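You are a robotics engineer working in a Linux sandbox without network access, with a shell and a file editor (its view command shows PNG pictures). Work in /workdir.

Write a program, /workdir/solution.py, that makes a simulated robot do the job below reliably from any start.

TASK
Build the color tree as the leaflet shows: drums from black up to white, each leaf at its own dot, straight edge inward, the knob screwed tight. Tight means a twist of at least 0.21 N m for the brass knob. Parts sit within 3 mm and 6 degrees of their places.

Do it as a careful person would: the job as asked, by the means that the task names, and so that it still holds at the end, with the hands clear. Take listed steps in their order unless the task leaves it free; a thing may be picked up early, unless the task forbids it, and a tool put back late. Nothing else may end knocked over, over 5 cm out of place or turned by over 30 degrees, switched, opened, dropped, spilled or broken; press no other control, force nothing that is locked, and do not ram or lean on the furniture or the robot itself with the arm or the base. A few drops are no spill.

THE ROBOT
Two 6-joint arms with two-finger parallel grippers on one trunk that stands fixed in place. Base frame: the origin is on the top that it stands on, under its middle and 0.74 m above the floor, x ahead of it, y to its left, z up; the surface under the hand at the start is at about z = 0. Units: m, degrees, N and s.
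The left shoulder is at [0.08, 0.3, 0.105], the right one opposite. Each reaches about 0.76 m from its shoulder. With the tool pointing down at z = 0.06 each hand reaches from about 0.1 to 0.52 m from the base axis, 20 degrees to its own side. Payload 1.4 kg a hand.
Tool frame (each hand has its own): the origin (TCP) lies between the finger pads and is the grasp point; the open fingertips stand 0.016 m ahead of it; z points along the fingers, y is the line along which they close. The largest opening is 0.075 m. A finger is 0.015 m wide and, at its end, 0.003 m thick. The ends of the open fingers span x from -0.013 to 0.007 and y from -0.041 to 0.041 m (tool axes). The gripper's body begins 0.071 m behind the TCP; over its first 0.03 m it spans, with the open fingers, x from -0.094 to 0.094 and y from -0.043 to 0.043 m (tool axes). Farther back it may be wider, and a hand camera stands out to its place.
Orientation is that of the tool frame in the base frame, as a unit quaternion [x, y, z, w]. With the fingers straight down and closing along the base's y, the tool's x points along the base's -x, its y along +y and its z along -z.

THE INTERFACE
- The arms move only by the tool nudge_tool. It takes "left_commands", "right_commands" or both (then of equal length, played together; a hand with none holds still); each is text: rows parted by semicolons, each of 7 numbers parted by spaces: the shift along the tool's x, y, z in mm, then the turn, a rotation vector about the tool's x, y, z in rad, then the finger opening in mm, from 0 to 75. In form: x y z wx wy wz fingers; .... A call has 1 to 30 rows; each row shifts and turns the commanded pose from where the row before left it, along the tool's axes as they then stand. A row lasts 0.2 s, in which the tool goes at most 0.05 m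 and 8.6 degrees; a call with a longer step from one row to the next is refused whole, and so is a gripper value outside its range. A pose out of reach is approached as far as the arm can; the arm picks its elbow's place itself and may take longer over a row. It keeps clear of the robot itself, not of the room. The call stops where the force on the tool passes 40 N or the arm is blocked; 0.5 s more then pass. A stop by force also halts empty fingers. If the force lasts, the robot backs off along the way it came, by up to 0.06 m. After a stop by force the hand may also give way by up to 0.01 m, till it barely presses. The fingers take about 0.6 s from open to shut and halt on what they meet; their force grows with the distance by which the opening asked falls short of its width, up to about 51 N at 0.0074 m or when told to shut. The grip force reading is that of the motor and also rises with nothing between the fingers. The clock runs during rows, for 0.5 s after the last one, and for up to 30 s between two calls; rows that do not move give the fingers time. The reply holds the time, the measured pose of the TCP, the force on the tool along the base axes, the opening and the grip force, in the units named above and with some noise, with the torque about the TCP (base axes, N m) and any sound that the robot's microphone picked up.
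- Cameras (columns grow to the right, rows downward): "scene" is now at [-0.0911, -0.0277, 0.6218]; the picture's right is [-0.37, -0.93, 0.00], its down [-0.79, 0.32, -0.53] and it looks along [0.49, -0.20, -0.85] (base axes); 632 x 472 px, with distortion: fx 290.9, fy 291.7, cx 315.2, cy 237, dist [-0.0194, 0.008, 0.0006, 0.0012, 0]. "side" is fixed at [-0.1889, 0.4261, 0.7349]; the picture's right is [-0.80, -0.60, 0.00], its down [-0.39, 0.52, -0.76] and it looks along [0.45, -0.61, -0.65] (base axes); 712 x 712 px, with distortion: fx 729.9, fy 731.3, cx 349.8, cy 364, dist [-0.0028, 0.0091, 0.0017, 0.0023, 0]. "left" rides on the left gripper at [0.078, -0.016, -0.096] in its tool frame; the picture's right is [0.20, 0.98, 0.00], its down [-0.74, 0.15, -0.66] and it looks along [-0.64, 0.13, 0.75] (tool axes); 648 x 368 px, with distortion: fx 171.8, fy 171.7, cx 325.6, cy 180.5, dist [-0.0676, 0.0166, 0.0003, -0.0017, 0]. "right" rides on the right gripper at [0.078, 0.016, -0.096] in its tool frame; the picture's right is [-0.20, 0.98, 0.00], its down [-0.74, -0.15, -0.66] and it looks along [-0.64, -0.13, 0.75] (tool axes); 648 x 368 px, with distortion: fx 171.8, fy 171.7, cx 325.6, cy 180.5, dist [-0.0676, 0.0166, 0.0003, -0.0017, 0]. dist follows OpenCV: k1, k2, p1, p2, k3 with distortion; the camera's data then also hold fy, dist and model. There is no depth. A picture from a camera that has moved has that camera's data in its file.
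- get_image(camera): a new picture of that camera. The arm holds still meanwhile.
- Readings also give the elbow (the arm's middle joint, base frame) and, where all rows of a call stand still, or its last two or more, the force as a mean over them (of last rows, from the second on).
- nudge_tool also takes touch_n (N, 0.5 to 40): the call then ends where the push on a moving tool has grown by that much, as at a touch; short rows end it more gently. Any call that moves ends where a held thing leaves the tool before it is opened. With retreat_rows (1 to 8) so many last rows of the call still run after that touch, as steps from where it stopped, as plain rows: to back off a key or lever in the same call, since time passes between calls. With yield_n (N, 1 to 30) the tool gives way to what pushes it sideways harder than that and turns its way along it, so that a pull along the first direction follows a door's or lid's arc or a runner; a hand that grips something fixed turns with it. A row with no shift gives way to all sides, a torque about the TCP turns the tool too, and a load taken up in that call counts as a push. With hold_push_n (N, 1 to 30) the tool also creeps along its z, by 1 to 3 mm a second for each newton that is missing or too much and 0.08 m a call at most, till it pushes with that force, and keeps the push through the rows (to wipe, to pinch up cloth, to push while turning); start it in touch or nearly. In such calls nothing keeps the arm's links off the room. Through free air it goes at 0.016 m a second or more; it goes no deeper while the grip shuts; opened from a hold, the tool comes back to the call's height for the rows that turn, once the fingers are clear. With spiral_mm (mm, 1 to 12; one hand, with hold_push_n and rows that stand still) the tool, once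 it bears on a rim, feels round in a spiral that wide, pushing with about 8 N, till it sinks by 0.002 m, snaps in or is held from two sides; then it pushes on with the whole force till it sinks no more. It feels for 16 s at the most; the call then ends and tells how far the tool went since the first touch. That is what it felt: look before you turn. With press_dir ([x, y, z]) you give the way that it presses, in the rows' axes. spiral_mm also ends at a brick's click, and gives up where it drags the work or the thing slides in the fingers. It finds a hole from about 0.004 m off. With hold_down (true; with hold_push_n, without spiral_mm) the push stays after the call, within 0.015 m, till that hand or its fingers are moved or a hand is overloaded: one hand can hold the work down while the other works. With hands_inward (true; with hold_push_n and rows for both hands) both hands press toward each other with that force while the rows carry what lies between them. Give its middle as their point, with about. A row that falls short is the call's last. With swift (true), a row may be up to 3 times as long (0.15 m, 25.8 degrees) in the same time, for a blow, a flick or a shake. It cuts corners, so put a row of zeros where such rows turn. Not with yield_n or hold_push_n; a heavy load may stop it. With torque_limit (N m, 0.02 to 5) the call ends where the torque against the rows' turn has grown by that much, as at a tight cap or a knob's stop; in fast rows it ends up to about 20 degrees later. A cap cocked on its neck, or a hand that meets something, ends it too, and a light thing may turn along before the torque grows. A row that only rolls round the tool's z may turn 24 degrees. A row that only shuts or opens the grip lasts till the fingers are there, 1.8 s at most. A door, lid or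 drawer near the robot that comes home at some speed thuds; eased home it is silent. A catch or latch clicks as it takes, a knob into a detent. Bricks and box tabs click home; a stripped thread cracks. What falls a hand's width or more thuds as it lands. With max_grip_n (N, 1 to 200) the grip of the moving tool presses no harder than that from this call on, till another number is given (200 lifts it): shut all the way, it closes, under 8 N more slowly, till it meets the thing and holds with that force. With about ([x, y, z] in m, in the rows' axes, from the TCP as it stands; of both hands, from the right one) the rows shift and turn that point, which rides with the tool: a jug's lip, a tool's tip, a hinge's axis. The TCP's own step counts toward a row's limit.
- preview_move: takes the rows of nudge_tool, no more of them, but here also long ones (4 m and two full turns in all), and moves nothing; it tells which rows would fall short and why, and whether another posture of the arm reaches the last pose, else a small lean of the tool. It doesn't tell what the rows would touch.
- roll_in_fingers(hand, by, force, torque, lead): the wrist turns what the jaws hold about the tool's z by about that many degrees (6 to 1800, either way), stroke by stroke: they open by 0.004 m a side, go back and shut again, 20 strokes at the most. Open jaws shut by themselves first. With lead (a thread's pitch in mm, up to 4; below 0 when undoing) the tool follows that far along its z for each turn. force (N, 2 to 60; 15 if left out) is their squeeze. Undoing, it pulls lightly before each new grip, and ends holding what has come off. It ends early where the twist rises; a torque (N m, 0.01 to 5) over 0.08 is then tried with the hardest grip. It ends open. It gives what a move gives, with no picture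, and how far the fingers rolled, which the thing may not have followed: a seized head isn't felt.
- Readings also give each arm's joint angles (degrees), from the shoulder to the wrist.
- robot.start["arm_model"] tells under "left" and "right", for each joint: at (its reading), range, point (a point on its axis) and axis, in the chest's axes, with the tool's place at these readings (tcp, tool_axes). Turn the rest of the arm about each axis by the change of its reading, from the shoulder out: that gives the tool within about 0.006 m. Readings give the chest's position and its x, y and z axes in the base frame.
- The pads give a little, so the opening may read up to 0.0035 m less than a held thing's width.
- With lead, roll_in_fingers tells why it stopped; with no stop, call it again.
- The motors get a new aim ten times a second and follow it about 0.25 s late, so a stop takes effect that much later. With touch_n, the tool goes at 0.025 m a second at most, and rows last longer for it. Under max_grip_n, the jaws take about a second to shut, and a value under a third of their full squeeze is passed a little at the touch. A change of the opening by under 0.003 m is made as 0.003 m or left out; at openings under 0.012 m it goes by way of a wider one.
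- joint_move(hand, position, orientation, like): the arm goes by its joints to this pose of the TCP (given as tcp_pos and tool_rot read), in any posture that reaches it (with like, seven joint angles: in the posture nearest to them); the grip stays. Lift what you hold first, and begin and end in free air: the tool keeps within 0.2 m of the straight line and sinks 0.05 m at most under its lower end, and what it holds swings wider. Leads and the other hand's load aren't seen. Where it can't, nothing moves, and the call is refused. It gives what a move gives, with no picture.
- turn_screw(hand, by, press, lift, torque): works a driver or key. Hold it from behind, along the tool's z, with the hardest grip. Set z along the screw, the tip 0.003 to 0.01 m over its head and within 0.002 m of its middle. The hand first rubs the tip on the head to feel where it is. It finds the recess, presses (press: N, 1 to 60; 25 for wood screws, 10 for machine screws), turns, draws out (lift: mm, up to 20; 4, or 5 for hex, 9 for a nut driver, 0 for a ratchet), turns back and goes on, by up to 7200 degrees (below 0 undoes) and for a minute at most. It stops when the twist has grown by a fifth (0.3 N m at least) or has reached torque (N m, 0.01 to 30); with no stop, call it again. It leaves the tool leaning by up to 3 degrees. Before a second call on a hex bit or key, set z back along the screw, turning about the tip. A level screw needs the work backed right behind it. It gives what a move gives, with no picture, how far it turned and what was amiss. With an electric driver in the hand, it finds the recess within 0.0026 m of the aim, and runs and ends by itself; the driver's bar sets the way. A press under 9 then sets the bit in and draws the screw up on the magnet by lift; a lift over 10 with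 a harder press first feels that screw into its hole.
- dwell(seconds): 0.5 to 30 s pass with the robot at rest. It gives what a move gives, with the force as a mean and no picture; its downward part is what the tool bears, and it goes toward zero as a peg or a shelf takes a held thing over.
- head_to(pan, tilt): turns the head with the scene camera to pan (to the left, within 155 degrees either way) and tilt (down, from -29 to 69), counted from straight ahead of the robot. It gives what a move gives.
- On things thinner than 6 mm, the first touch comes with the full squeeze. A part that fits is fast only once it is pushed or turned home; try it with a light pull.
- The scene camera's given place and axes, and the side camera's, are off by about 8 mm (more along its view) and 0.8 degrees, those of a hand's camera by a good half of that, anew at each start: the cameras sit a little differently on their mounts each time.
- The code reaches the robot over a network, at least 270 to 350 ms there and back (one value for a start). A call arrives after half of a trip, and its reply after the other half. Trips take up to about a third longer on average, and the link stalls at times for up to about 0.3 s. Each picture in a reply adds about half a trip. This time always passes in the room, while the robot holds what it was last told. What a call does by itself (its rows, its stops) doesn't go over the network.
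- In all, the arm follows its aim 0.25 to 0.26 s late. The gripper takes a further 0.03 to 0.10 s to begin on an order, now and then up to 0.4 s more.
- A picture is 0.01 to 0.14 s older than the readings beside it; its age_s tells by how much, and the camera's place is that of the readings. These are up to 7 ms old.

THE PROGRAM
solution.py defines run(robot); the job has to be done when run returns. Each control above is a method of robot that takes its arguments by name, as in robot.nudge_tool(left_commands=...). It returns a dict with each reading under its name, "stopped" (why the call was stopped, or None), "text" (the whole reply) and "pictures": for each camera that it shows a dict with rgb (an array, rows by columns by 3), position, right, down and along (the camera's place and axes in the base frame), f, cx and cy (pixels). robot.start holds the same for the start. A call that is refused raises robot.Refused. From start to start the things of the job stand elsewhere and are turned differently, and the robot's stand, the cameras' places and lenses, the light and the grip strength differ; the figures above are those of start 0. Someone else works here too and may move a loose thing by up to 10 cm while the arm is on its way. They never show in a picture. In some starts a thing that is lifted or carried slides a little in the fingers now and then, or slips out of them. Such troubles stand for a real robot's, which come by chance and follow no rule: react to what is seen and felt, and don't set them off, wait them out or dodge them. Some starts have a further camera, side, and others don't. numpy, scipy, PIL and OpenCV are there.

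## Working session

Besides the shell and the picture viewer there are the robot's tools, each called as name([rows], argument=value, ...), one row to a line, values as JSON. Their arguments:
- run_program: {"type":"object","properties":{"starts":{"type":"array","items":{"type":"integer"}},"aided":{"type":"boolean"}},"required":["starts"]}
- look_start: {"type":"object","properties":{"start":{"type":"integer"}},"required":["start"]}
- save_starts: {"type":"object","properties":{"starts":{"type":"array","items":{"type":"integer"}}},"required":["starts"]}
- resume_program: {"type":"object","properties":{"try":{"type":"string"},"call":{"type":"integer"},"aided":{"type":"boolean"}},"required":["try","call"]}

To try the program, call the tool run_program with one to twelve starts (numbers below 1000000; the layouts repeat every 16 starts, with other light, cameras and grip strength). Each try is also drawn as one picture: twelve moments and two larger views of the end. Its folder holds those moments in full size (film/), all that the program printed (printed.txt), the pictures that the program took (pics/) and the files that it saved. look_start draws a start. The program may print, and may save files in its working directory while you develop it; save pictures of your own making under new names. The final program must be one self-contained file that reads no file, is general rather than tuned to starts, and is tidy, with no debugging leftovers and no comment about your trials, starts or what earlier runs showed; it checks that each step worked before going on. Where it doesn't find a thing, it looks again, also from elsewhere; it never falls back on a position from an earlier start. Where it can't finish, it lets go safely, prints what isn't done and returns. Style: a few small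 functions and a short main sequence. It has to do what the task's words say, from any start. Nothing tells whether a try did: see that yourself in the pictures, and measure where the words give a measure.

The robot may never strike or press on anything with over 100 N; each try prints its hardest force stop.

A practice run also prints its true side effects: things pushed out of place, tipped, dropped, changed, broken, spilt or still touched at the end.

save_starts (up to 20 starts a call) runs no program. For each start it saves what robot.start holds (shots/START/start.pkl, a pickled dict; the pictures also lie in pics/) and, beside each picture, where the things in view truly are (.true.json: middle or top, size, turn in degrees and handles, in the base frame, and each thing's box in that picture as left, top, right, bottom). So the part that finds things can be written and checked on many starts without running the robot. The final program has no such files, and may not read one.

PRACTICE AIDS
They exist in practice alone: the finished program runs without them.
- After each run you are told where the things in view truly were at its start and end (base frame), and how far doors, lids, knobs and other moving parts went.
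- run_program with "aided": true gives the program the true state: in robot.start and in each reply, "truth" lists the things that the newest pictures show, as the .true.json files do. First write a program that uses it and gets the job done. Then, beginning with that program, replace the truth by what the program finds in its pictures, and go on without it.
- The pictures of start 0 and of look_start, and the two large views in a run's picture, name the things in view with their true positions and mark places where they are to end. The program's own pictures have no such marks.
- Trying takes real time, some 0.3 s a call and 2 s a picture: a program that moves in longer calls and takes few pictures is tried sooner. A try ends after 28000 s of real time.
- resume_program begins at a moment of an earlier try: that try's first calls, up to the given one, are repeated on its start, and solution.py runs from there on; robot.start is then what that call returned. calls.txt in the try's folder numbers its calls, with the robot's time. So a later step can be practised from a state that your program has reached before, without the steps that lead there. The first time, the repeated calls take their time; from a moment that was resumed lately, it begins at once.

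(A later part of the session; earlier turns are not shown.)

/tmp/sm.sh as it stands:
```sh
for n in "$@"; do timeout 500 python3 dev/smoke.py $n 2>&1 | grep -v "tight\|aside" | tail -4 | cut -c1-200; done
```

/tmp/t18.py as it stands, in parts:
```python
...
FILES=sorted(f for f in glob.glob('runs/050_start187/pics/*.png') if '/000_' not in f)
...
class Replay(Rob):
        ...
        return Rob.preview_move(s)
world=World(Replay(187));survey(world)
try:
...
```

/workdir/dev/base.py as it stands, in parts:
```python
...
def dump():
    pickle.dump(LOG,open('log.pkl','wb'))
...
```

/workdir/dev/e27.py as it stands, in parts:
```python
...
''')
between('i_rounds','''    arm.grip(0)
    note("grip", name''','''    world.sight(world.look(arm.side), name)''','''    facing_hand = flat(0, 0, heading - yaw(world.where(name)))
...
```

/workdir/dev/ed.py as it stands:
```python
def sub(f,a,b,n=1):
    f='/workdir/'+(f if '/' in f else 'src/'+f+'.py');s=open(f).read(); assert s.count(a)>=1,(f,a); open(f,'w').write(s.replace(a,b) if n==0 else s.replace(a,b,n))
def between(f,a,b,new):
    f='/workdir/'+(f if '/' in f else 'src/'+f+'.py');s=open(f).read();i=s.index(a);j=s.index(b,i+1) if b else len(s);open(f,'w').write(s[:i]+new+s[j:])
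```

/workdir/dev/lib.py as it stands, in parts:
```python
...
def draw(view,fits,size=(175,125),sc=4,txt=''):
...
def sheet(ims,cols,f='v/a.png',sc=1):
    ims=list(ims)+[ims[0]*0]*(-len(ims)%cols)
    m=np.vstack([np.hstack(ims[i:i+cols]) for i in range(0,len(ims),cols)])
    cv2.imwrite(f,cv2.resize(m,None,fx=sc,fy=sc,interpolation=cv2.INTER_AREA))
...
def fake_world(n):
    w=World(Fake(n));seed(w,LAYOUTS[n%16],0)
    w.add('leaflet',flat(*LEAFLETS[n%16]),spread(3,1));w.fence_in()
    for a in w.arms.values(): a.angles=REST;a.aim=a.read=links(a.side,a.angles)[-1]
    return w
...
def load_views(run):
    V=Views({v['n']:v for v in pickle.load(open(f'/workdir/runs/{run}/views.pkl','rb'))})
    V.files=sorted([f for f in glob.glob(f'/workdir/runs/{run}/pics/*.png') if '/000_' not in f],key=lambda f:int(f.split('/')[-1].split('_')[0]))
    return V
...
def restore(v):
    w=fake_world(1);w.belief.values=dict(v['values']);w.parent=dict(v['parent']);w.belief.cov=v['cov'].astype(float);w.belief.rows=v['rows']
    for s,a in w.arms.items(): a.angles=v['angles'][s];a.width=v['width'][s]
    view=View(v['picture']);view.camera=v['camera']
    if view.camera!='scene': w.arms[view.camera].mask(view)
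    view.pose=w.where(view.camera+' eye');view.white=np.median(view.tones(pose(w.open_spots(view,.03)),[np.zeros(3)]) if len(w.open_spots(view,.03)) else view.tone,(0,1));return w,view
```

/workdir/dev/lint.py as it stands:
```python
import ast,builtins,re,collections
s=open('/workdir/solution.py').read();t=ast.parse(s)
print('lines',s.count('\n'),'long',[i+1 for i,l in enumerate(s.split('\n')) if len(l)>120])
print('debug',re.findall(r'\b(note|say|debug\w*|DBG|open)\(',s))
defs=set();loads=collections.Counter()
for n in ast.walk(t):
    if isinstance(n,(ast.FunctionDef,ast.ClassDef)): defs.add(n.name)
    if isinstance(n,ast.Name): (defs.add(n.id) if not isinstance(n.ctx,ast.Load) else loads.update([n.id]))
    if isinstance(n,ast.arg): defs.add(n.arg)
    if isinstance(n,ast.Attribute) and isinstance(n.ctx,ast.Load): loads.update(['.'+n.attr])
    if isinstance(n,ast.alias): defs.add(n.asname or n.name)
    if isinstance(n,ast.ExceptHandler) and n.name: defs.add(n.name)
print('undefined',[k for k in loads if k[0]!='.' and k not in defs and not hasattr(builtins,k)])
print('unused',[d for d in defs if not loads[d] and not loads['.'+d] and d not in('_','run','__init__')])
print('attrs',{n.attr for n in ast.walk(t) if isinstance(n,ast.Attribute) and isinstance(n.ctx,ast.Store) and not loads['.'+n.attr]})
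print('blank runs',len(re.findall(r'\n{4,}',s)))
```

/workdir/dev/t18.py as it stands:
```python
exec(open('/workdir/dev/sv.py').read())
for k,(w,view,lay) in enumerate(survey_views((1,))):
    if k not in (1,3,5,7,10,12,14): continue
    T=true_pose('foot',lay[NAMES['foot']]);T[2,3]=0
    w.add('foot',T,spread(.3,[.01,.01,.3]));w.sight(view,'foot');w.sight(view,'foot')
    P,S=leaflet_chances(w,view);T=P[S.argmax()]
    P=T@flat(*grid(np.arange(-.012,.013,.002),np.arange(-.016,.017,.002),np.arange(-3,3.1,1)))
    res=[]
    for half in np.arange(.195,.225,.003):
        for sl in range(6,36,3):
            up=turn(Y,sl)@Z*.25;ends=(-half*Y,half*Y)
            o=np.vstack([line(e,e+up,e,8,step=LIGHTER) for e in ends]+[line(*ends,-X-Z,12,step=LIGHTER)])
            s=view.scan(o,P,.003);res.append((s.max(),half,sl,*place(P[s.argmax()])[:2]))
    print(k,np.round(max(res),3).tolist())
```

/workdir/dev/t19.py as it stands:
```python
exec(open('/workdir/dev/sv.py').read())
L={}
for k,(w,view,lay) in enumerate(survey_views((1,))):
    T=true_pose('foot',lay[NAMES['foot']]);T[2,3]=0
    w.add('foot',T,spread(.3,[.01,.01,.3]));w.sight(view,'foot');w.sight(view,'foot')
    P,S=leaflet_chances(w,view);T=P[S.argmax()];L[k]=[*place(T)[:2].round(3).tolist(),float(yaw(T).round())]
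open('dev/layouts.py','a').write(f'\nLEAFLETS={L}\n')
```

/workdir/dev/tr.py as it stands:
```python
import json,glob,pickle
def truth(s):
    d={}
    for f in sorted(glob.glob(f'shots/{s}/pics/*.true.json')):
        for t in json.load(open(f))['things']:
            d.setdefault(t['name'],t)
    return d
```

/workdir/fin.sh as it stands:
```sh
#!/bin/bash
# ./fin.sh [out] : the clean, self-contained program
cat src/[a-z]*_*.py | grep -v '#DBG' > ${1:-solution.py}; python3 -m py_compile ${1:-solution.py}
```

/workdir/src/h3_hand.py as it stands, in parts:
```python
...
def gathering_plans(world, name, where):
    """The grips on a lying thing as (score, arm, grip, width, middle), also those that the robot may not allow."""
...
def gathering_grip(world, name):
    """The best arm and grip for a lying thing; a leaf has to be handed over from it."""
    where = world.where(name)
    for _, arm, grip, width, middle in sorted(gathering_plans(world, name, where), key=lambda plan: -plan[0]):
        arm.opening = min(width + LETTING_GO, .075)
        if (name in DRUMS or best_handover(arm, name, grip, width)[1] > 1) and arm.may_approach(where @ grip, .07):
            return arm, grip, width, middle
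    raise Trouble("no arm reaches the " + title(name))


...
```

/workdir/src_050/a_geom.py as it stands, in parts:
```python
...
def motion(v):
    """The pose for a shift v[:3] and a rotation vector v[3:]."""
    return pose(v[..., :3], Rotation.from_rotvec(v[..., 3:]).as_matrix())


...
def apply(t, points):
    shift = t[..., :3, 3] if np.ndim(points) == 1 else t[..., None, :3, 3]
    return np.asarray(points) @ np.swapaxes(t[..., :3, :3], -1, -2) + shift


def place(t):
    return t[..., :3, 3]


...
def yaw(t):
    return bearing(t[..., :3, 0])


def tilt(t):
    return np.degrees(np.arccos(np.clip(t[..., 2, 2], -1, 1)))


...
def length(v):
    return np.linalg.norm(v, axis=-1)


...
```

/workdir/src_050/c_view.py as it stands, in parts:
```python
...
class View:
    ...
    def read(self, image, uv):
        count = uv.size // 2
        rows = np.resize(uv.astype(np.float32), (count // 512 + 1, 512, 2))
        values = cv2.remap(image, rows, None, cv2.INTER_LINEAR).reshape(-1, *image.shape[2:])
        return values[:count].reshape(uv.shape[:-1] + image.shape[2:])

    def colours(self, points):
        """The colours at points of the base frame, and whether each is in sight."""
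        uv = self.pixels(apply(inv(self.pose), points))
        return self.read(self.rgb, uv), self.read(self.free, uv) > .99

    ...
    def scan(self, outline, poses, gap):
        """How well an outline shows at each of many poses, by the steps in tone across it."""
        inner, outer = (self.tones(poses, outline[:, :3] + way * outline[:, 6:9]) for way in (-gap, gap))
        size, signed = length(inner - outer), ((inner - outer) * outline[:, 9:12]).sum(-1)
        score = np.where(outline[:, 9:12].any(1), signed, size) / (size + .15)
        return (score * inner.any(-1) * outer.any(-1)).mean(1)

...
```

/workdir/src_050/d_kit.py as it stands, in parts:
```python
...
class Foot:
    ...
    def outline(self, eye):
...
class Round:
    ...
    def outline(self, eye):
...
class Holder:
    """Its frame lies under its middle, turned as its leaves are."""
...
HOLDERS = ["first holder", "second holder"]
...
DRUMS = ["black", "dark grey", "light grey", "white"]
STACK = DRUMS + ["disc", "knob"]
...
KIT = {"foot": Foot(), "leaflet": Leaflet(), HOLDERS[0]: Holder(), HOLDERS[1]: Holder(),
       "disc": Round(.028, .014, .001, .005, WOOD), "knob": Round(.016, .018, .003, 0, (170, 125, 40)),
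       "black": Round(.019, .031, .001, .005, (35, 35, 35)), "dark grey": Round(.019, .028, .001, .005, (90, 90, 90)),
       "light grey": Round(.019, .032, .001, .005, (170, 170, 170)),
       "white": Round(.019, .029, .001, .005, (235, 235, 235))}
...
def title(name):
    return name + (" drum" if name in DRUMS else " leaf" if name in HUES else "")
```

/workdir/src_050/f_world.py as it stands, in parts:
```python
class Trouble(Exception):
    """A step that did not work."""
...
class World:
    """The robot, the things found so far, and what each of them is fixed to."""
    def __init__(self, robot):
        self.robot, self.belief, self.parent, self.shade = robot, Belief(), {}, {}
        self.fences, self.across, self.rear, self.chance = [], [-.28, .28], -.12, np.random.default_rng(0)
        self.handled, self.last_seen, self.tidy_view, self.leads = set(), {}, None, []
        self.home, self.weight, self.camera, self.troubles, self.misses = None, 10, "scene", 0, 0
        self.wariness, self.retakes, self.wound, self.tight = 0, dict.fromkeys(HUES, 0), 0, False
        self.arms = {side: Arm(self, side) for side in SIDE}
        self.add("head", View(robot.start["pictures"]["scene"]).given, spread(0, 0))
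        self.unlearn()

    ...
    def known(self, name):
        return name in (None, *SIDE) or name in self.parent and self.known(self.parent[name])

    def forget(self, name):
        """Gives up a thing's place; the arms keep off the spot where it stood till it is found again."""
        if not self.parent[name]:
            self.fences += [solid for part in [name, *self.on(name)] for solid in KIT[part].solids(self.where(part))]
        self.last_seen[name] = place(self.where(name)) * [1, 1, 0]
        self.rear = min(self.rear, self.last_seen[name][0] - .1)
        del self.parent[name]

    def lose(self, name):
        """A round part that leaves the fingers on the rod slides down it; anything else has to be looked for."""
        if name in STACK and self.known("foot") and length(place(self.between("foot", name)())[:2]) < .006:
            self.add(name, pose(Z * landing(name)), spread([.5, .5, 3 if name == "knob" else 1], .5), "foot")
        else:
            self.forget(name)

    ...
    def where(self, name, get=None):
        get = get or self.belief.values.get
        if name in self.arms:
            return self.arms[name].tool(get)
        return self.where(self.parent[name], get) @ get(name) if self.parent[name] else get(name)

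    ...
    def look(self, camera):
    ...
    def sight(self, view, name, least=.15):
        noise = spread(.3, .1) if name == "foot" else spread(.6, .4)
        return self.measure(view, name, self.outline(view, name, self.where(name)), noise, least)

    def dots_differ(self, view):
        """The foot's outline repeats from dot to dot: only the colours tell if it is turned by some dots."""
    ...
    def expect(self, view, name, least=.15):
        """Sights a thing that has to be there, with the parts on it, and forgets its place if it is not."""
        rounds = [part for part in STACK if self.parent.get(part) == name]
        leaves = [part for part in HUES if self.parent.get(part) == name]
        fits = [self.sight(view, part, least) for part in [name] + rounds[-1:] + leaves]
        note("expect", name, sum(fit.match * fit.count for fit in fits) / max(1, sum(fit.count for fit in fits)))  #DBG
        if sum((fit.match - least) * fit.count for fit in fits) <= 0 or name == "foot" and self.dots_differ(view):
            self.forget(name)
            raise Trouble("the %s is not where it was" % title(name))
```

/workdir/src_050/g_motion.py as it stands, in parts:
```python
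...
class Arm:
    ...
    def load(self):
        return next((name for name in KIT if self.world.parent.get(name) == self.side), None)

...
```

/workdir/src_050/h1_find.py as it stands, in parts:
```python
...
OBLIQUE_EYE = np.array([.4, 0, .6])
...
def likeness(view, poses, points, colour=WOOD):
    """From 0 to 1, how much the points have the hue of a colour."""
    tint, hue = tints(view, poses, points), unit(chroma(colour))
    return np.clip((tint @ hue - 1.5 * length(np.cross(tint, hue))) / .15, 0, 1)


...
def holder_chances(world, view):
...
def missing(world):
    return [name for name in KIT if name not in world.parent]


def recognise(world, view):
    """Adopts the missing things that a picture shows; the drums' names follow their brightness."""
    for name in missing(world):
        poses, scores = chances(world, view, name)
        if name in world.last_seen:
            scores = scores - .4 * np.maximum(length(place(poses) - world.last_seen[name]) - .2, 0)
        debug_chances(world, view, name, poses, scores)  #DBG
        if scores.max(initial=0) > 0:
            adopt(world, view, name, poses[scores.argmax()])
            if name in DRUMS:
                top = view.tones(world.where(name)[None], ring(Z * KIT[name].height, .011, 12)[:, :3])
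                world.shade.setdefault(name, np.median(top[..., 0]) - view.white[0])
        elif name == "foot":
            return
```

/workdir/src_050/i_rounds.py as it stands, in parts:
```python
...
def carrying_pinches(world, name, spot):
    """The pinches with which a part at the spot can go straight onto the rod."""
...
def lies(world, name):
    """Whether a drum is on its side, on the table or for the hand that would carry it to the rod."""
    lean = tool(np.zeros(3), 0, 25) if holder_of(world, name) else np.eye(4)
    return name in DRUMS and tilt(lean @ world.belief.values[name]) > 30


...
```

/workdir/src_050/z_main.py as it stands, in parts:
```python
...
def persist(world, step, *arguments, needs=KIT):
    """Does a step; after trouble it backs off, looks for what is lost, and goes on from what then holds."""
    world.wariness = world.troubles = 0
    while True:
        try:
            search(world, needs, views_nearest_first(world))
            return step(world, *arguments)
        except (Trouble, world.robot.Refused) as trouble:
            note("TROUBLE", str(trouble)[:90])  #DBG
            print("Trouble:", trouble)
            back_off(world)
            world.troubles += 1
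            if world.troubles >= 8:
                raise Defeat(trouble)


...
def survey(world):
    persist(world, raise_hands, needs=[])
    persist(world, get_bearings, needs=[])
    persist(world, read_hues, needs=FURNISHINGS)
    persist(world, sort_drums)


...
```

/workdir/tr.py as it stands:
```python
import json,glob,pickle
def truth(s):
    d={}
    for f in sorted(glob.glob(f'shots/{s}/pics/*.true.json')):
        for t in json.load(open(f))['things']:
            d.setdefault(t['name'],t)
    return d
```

```bash
cd /workdir && cat runs/050_start187/calls.txt | sed -n 78,100p | tr '\n' ';'; echo; python3 - <<'E'
s=open('/tmp/t18.py').read()
s=s[:s.index('world=World')]+'''
import copy
real=recognise
def recognise(world,view):
    if FILES: return real(world,view)
    world.robot=None;pickle.dump((world,view),open('/tmp/w187.pkl','wb'));sys.exit()
note=say=lambda *a:None
world=World(Replay(187));survey(world)
for d in DRUMS[:2]: persist(world,stack,d)
'''
open('/tmp/t19.py','w').write(s)
E
python3 /tmp/t19.py | tail -1; cat > /tmp/t20.py <<'E'
exec(open('/workdir/dev/lib.py').read())
note=say=debug_fit=debug_look=lambda *a,**k:None
def debug_chances(w,view,name,poses,scores):
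    o=np.argsort(-scores);shown=[];t=''
    for i in o:
        if all(length(place(poses[i])-p)>.015 for p in shown): shown.append(place(poses[i]));t+=f' | {scores[i]:.2f} {(place(poses[i])*1000).round()} {tilt(poses[i]):.0f}'
        if len(shown)>2: break
    print(t,end=' ')
rng=np.random.default_rng(1);name='dark grey'
for k in range(24):
    w,v=pickle.load(open('/tmp/w187.pkl','rb'))
    w.last_seen[name]=w.last_seen[name]+rng.normal(0,.006,3)*[1,1,0]
    w.belief.values['scene eye']=w.belief.values['scene eye']@motion(rng.normal(0,.001,6));v.pose=w.where('scene eye')
    recognise(w,v)
    if not missing(w):
        spot=place(w.where(name));print('->',len(list(gathering_plans(w,name,w.where(name)))) if lies(w,name) else len(carrying_pinches(w,name,spot)),lies(w,name))
    else: print()
E
python3 /tmp/t20.py | cut -c1-170
```

```text
78 199.3 s nudge_tool;79 199.7 s get_image;80 200.2 s get_image;81 201.0 s get_image;82 205.6 s nudge_tool;83 206.9 s head_to;84 207.2 s get_image;85 211.0 s nudge_tool;86 213.4 s nudge_tool;87 215.0 s head_to;88 215.3 s get_image;89 220.1 s nudge_tool;90 223.8 s nudge_tool;91 225.6 s head_to;92 225.8 s get_image;93 229.5 s nudge_tool;94 235.2 s nudge_tool;95 235.6 s get_image;96 236.7 s preview_move;97 241.6 s nudge_tool;98 241.9 s get_image;99 245.5 s nudge_tool;100 245.8 s get_image;
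Trouble: the dark grey drum slipped out of the fingers
 | 0.17 [481. 176.  19.] 90 | 0.04 [303. 151.   0.] 0 | -0.11 [289. 131.  19.] 90 -> 0 True
 | 0.04 [303. 151.   0.] 0 | -0.10 [296. 133.  19.] 90 | -0.11 [304.  86.  19.] 90 -> 91 False
 | 0.04 [297. 151.   0.] 0 | -0.07 [496. -44.  19.] 90 | -0.11 [301. 137.  19.] 90 -> 123 False
 | 0.05 [306. 148.   0.] 0 | -0.03 [361.  94.  19.] 90 | -0.09 [333. 158.  19.] 90 -> 73 False
 | 0.05 [303. 151.   0.] 0 | -0.10 [295. 133.  19.] 90 | -0.12 [319. 102.  19.] 90 -> 88 False
 | 0.16 [482. 174.  19.] 90 | 0.05 [303. 148.   0.] 0 | -0.09 [295. 131.  19.] 90 -> 0 True
 | 0.04 [303. 151.   0.] 0 | -0.10 [295. 132.  19.] 90 | -0.11 [304.  85.  19.] 90 -> 85 False
 | 0.06 [303. 148.   0.] 0 | -0.09 [329. 158.  19.] 90 | -0.10 [303.  83.  19.] 90 -> 93 False
 | 0.04 [303. 148.   0.] 0 | -0.10 [316. 102.  19.] 90 | -0.10 [330. 160.  19.] 90 -> 89 False
 | 0.05 [303. 148.   0.] 0 | -0.10 [295. 130.  19.] 90 | -0.11 [316. 101.  19.] 90 -> 97 False
 | 0.16 [482. 176.  19.] 90 | 0.04 [300. 151.   0.] 0 | -0.09 [365. 168.  19.] 90 -> 0 True
 | 0.18 [482. 177.  19.] 90 | 0.02 [303. 148.   0.] 0 | -0.10 [295. 132.  19.] 90 -> 0 True
 | 0.04 [303. 148.   0.] 0 | -0.07 [367. 166.  19.] 90 | -0.11 [293. 131.  19.] 90 -> 92 False
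 | 0.04 [309. 148.   0.] 0 | -0.01 [357.  93.  19.] 90 | -0.07 [478. 199.  19.] 90 -> 71 False
 | 0.16 [482. 176.  19.] 90 | 0.04 [303. 148.   0.] 0 | -0.05 [329. 160.  19.] 90 -> 0 True
 | 0.03 [306. 154.   0.] 0 | -0.09 [319. 103.  19.] 90 | -0.09 [294. 142.   0.] 0 -> 75 False
 | 0.03 [306. 151.   0.] 0 | -0.11 [291. 142.   0.] 0 | -0.11 [316. 103.  19.] 90 -> 89 False
 | 0.04 [497. 180.  19.] 90 | 0.03 [303. 148.   0.] 0 | -0.09 [316. 103.  19.] 90 -> 0 True
 | 0.18 [481. 175.  19.] 90 | 0.04 [300. 148.   0.] 0 | -0.09 [312. 101.  19.] 90 -> 0 True
 | 0.16 [481. 176.  19.] 90 | 0.04 [303. 151.   0.] 0 | -0.11 [326. 121.  19.] 90 -> 0 True
 | 0.05 [303. 145.   0.] 0 | -0.07 [504. 186.  19.] 90 | -0.11 [305. 134.  19.] 90 -> 98 False
 | 0.05 [306. 148.   0.] 0 | -0.02 [357.  94.  19.] 90 | -0.09 [298. 131.  19.] 90 -> 79 False
 | 0.06 [303. 148.   0.] 0 | -0.09 [317. 101.  19.] 90 | -0.09 [507. 185.  19.] 90 -> 88 False
 | 0.04 [303. 148.   0.] 0 | -0.07 [367. 163.  19.] 90 | -0.08 [359. 178.  19.] 90 -> 89 FalseTraceback (most recent call last):
  File "/workdir/src/z_main.py", line 26, in persist
    search(world, needs, views_nearest_first(world))
    ~~~~~~^^^^^^^^^^^^^^^^^^^^^^^^^^^^^^^^^^^^^^^^^^
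  File "/workdir/src/h2_look.py", line 75, in search
    recognise(world, view)
    ~~~~~~~~~^^^^^^^^^^^^^
  File "/tmp/t19.py", line 29, in recognise
    world.robot=None;pickle.dump((world,view),open('/tmp/w187.pkl','wb'));sys.exit()
                                                                          ~~~~~~~~^^
SystemExit

During handling of the above exception, another exception occurred:

Traceback (most recent call last):
  File "/tmp/t19.py", line 32, in <module>
    for d in DRUMS[:2]: persist(world,stack,d)
                        ~~~~~~~^^^^^^^^^^^^^^^
  File "/workdir/src/z_main.py", line 28, in persist
    except (Trouble, world.robot.Refused) as trouble:
                     ^^^^^^^^^^^^^^^^^^^
AttributeError: 'NoneType' object has no attribute 'Refused'
```

```bash
cd /workdir && cat > /tmp/t21.py <<'E'
exec(open('/workdir/dev/lib.py').read())
note=say=debug_fit=debug_look=debug_chances=lambda *a,**k:None
rng=np.random.default_rng(1);name='dark grey'
w,v=pickle.load(open('/tmp/w187.pkl','rb'))
w.last_seen[name]=w.last_seen[name]+rng.normal(0,.006,3)*[1,1,0]
w.belief.values['scene eye']=w.belief.values['scene eye']@motion(rng.normal(0,.001,6));v.pose=w.where('scene eye')
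recognise(w,v);f=w.sight(v,name);print(f.match,f.count,np.array(w.leads)*1000)
ims=[draw(v,[f],(130,110),4,'false')]
V=load_views('051_start187');w,v=restore(V[32]);h='second holder';T=w.where(h);f=w.sight(v,h);print(f.match,mm(T));ims.append(draw(v,[f],(130,110),4,'holder'))
del w.parent[h];p,s=holder_chances(w,v);near=(length(place(p)-place(T))<.015)&(np.abs(yaw(p)-yaw(T))<7);print(len(p),s.max(),near.sum(),s[near].max(initial=-9))
(deep,wide),top=Holder.half,Holder.height
for x in (.003,.006,.009,.012): print(likeness(v,T[None],[(x-deep,y,top) for y in np.arange(-.08,.081,.02)]))
print(v.colours(apply(T,np.array([(.008-deep,y,top) for y in (-.08,0,.08)])))[0],v.white)
sheet(ims,2)
E
python3 /tmp/t21.py | cut -c1-170; grep -h -A1 "find .* holder" runs/0[2-4]*/log.txt | grep -E "fit #.* s .* holder" | awk '{for(i=1;i<=NF;i++) if($i=="holder") print $(i+1)}' | sort -n | awk 'NR<=25{printf "%s ",$1} END{print "n",NR}';  grep -h "find .* holder" runs/0[2-4]*/log.txt | awk '{for(i=1;i<=NF;i++) if($i=="holder") print $(i+1)}' | sort -n | awk 'NR<=25{printf "%s ",$1} END{print "n",NR}'
```

```text
0.6045656648331967 23 [[204. -60.   0.]
 [184. -76.   0.]
 [292. 124.   0.]
 [280. 256.   0.]
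 [176. -52.   0.]
 [296.  96.   0.]
 [316. 112.   0.]
 [284. 148.   0.]
 [476. 192.   0.]
 [272. 280.   0.]]
0.36472845438518986 [390.19 224.51  -0.02   0.01  -0.    -0.24]
47236 0.06144723742734526 226 -0.06594212184444304
[[1.   1.   1.   1.   1.   1.   1.   0.41 0.22]]
[[1. 1. 1. 1. 1. 1. 1. 0. 0.]]
[[1. 1. 1. 1. 1. 1. 1. 0. 0.]]
[[1.   1.   1.   1.   1.   1.   1.   0.11 0.  ]]
[[251.74 212.54 164.35]
 [252.8  212.17 162.81]
 [254.99 254.55 220.74]] [5.24 0.04 0.04]
0.25/61 0.29/42 0.29/62 0.33/62 0.35/60 0.35/60 0.36/50 0.36/52 0.36/53 0.36/59 0.36/60 0.37/53 0.37/57 0.37/58 0.37/59 0.37/60 0.37/61 0.38/52 0.38/54 0.38/54 0.38/57 0.38/58 0.38/61 0.39/50 0.39/51 n 205
-0.02 0.02 0.06 0.06 0.06 0.06 0.06 0.06 0.07 0.08 0.09 0.09 0.09 0.09 0.09 0.09 0.09 0.09 0.10 0.10 0.10 0.10 0.11 0.11 0.11 n 214
```

View /workdir/v/a.png

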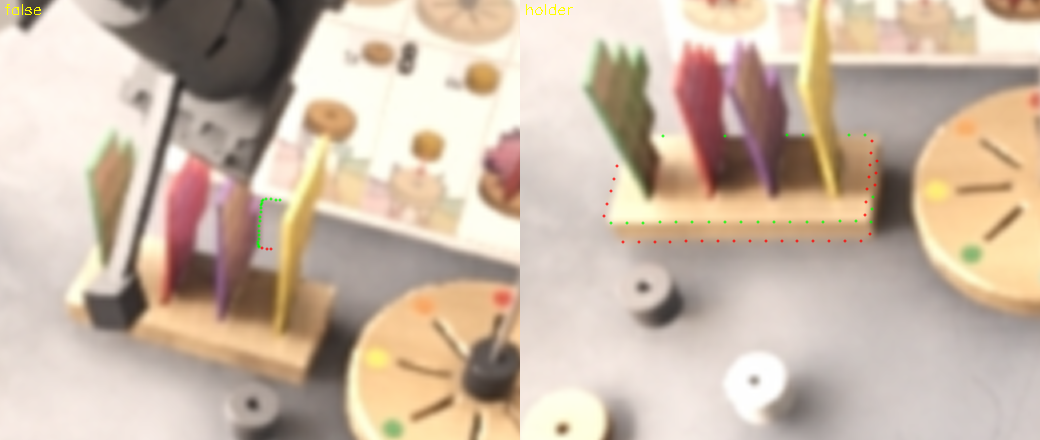

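```bash
cd /workdir && grep -l "no arm reaches" runs/*/printed.txt | while read f; do echo $f $(grep -c "no arm reaches" $f); done | head; cat > /tmp/t22.py <<'E'
exec(open('/workdir/dev/lib.py').read())
note=say=debug_fit=debug_look=debug_chances=lambda *a,**k:None
runs=sorted(glob.glob('runs/04[47]_*')+glob.glob('runs/050_*'))[int(sys.argv[1])::2]
for r in runs:
    fs=sorted(f for f in glob.glob(r+'/pics/00[1-9]_scene.png'))
    if not fs: continue
    f=fs[0];n=int(r.split('start')[1]);w=fake_world(n%16);T=[w.where(h) for h in HOLDERS]
    class R:
        def get_image(s,camera): return {'pictures':{camera:dict(json.load(open(f[:-3]+'json')),rgb=cv2.imread(f)[...,::-1].copy())}}
    w.robot=R()
    for x in [*HOLDERS,*STACK]: del w.parent[x]
    v=w.look('scene');p,s=holder_chances(w,v)
    e=v.scan(KIT[HOLDERS[0]].outline(-OBLIQUE_EYE*[1,0,-1])[::2],p,.004)
    near=[(length(place(p)-place(t))<.028)&(np.abs(yaw(p)-yaw(t))<8) for t in T];far=~np.any(near,0)
    o=f'{n}'
    for k in (0,.5,1):
        t=s+k*(e-.55);b=[np.flatnonzero(m)[t[m].argmax()] if m.any() else 0 for m in near]
        o+=f' | {t[b[0]]:5.2f} {t[b[1]]:5.2f} far {t[far].max():5.2f}'
    print(o,f'e {e[b[0]]:.2f} {e[b[1]]:.2f}')
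E
time (python3 /tmp/t22.py 0 > /tmp/o1.txt & python3 /tmp/t22.py 1 > /tmp/o2.txt; wait); sort -n /tmp/o1.txt /tmp/o2.txt | head -40
```

```text
runs/019_start6/printed.txt 8
runs/023_start70/printed.txt 7
runs/029_start10/printed.txt 8
runs/029_start14/printed.txt 8
runs/029_start2/printed.txt 8
runs/036_start138/printed.txt 8
runs/037_start136/printed.txt 8
runs/037_start139/printed.txt 7
runs/037_start141/printed.txt 8
runs/042_start143/printed.txt 4
154 |  0.09  0.03 far  0.02 |  0.12  0.02 far -0.02 |  0.14  0.00 far -0.01 e 0.60 0.52
155 |  0.08  0.05 far  0.00 |  0.10  0.03 far -0.00 |  0.12  0.02 far  0.00 e 0.59 0.52
156 |  0.25  0.29 far  0.01 |  0.30  0.29 far -0.00 |  0.35  0.30 far -0.01 e 0.65 0.56
157 |  0.09  0.10 far  0.02 |  0.08  0.08 far -0.00 |  0.08  0.07 far -0.03 e 0.57 0.52
158 |  0.16  0.25 far  0.02 |  0.15  0.26 far -0.02 |  0.14  0.27 far -0.03 e 0.55 0.57
159 |  0.12  0.20 far -0.00 |  0.12  0.19 far -0.02 |  0.13  0.18 far -0.03 e 0.56 0.53
160 |  0.06  0.15 far -0.02 |  0.09  0.15 far -0.01 |  0.11  0.15 far  0.02 e 0.60 0.55
161 |  0.10  0.18 far -0.01 |  0.13  0.16 far -0.07 |  0.17  0.15 far -0.09 e 0.62 0.52
162 |  0.18  0.29 far -0.01 |  0.21  0.25 far -0.04 |  0.23  0.22 far -0.07 e 0.60 0.55
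163 |  0.10  0.12 far -0.03 |  0.12  0.10 far -0.02 |  0.14  0.09 far -0.00 e 0.60 0.52
164 |  0.18  0.16 far  0.02 |  0.16  0.15 far -0.03 |  0.14  0.15 far -0.07 e 0.52 0.54
165 |  0.20  0.22 far -0.03 |  0.21  0.20 far -0.06 |  0.22  0.18 far -0.09 e 0.56 0.50
166 |  0.11  0.05 far -0.05 |  0.13  0.03 far -0.09 |  0.14  0.04 far -0.11 e 0.58 0.57
167 |  0.22  0.24 far  0.05 |  0.26  0.26 far  0.05 |  0.31  0.27 far  0.06 e 0.65 0.58
168 |  0.14  0.25 far  0.04 |  0.11  0.22 far -0.01 |  0.08  0.19 far -0.07 e 0.50 0.49
169 |  0.18  0.17 far  0.02 |  0.20  0.16 far  0.01 |  0.22  0.15 far  0.00 e 0.63 0.54
170 |  0.08  0.27 far  0.07 |  0.07  0.26 far  0.04 |  0.07  0.25 far  0.03 e 0.58 0.53
171 |  0.12  0.15 far -0.03 |  0.15  0.14 far -0.04 |  0.18  0.13 far -0.02 e 0.61 0.53
172 |  0.23  0.13 far -0.03 |  0.26  0.11 far -0.04 |  0.29  0.09 far -0.05 e 0.60 0.51
173 |  0.07 -0.13 far  0.21 |  0.09 -0.12 far  0.22 |  0.11 -0.11 far  0.22 e 0.59 0.57
174 |  0.11  0.07 far -0.04 |  0.12  0.08 far -0.07 |  0.14  0.10 far -0.10 e 0.58 0.58
175 |  0.22  0.13 far  0.00 |  0.25  0.10 far -0.01 |  0.29  0.08 far -0.02 e 0.62 0.51
176 |  0.14  0.15 far -0.04 |  0.16  0.15 far -0.06 |  0.19  0.16 far -0.08 e 0.60 0.56
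177 |  0.21  0.30 far  0.03 |  0.23  0.32 far  0.01 |  0.25  0.33 far  0.02 e 0.60 0.59
178 |  0.14  0.29 far  0.17 |  0.17  0.27 far  0.19 |  0.21  0.26 far  0.22 e 0.62 0.52
179 |  0.13  0.21 far -0.04 |  0.12  0.19 far -0.06 |  0.12  0.19 far -0.08 e 0.60 0.55
180 |  0.16  0.20 far  0.02 |  0.13  0.20 far -0.02 |  0.11  0.20 far -0.07 e 0.51 0.55
181 |  0.20  0.01 far -0.01 |  0.18 -0.03 far -0.04 |  0.16 -0.08 far -0.06 e 0.51 0.46
182 |  0.13  0.20 far -0.05 |  0.12  0.18 far -0.05 |  0.11  0.15 far -0.05 e 0.54 0.57
183 |  0.19  0.26 far  0.04 |  0.23  0.26 far  0.03 |  0.26  0.26 far  0.02 e 0.61 0.54
184 |  0.11  0.11 far -0.02 |  0.10  0.08 far -0.05 |  0.09  0.08 far -0.08 e 0.53 0.54
185 |  0.06  0.07 far -0.02 |  0.04  0.06 far -0.00 |  0.07  0.05 far  0.01 e 0.60 0.55
186 |  0.05  0.06 far  0.05 |  0.06  0.02 far  0.06 |  0.07 -0.01 far  0.08 e 0.58 0.47
187 | -0.07  0.18 far  0.04 | -0.10  0.17 far  0.03 | -0.11  0.17 far  0.02 e 0.52 0.56
188 |  0.09  0.22 far  0.24 |  0.11  0.16 far  0.23 |  0.12  0.10 far  0.21 e 0.59 0.43
189 |  0.03  0.14 far -0.04 | -0.00  0.14 far -0.08 | -0.00  0.13 far -0.12 e 0.57 0.54
real	0m38.677s
user	1m2.454s
sys	0m5.353s
```

```bash
cd /workdir/dev && python3 - <<'E'
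from ed import *
sub('f_world','''        self.handled, self.last_seen, self.tidy_view, self.leads = set(), {}, None, []''','''        self.handled, self.last_seen, self.tidy_view, self.leads, self.letdowns = set(), {}, None, [], []''')
sub('f_world','''    def lose(self, name):''','''    def distrust(self, name):
        """Forgets a place that has let the robot down; something else there may have been taken for the thing."""
        self.letdowns.append(place(self.where(name)))
        self.forget(name)

    def lose(self, name):''')
sub('f_world','''self.dots_differ(view):
            self.forget(name)''','''self.dots_differ(view):
            self.distrust(name)''')
sub('h1_find','''        debug_chances(world, view, name, poses, scores)  #DBG''','''        if name in world.handled:
            letdowns = sum(length(place(poses) - spot) < .03 for spot in world.letdowns)
            scores = scores - .1 * np.maximum(letdowns - 1, 0)
        debug_chances(world, view, name, poses, scores)  #DBG''')
sub('h3_hand','''    raise Trouble("no arm reaches the " + title(name))''','''    world.distrust(name)
    raise Trouble("no arm reaches the " + title(name))''')
sub('i_rounds','''    raise Trouble("no arm reaches the " + title(name))''','''    world.distrust(name)
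    raise Trouble("no arm reaches the " + title(name))''')
sub('z_main','''    world.wariness = world.troubles = 0
''','''    world.wariness, world.troubles, world.letdowns = 0, 0, []
''')
E
cd /workdir && cat > /tmp/t23.py <<'E'
exec(open('/workdir/dev/lib.py').read())
note=say=debug_fit=debug_look=debug_chances=debug_reply=lambda *a,**k:None
rng=np.random.default_rng(1);name='dark grey'
class Got(Exception): pass
class R:
    class Refused(Exception): pass
    def get_image(s,camera):
        f='runs/050_start187/pics/'+{'left':'153_left','scene':'154_scene'}[camera]
        return {'pictures':{camera:dict(json.load(open(f+'.json')),rgb=cv2.imread(f+'.png')[...,::-1].copy())}}
    def preview_move(s,**k): raise Got('approach')
    def nudge_tool(s,**k): raise Got('other views')
out=print;print=lambda *a:None
for k in range(24):
    w,v=pickle.load(open('/tmp/w187.pkl','rb'));w.robot=R()
    w.last_seen[name]=w.last_seen[name]+rng.normal(0,.006,3)*[1,1,0]
    w.belief.values['scene eye']=w.belief.values['scene eye']@motion(rng.normal(0,.001,6))
    if k not in (0,1,5,10,11,14,17,18,19): continue
    try: persist(w,stack,name)
    except (Got,Defeat) as e: out(k,e,w.troubles,mm(w.where(name))[:3] if w.known(name) else '')
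E
time python3 /tmp/t23.py 2>&1 | tail -12 | cut -c1-170
```

```text
0 approach 3 [302.07 150.63  -0.  ]
1 approach 0 [304.01 151.49   0.  ]
5 approach 3 [302.4  148.95  -0.  ]
10 approach 3 [302.24 150.72   0.01]
11 other views 3 [303.4  149.66   0.  ]
14 approach 3 [303.89 149.38   0.  ]
17 approach 2 [303.87 149.66   0.  ]
18 other views 3 [301.03 148.56   0.  ]
19 approach 3 [301.72 150.75  -0.  ]
real	2m0.830s
user	2m43.139s
sys	0m0.516s
```

```bash
cd /workdir && bash /tmp/sm.sh 0 2>&1 | tail -2 | cut -c1-200; ./fin.sh && python3 dev/lint.py | head; grep -c DBG solution.py; rm -rf src_052; cp -r src src_052; cp solution.py solution_052.py; diff solution_050.py solution.py | head -50
```

```text
The colour tree is built.
layout 0 robot time 1843 cpu 58
lines 2275 long []
debug []
undefined []
unused []
attrs set()
blank runs 0
0
665c665
<         self.handled, self.last_seen, self.tidy_view, self.leads = set(), {}, None, []
---
>         self.handled, self.last_seen, self.tidy_view, self.leads, self.letdowns = set(), {}, None, [], []
695a696,700
>     def distrust(self, name):
>         """Forgets a place that has let the robot down; something else there may have been taken for the thing."""
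>         self.letdowns.append(place(self.where(name)))
>         self.forget(name)
> 
811c816
<             self.forget(name)
---
>             self.distrust(name)
1305a1311,1313
>         if name in world.handled:
>             letdowns = sum(length(place(poses) - spot) < .03 for spot in world.letdowns)
>             scores = scores - .1 * np.maximum(letdowns - 1, 0)
1551a1560
>     world.distrust(name)
1698a1708
>     world.distrust(name)
2168c2178
<     world.wariness = world.troubles = 0
---
>     world.wariness, world.troubles, world.letdowns = 0, 0, []
```

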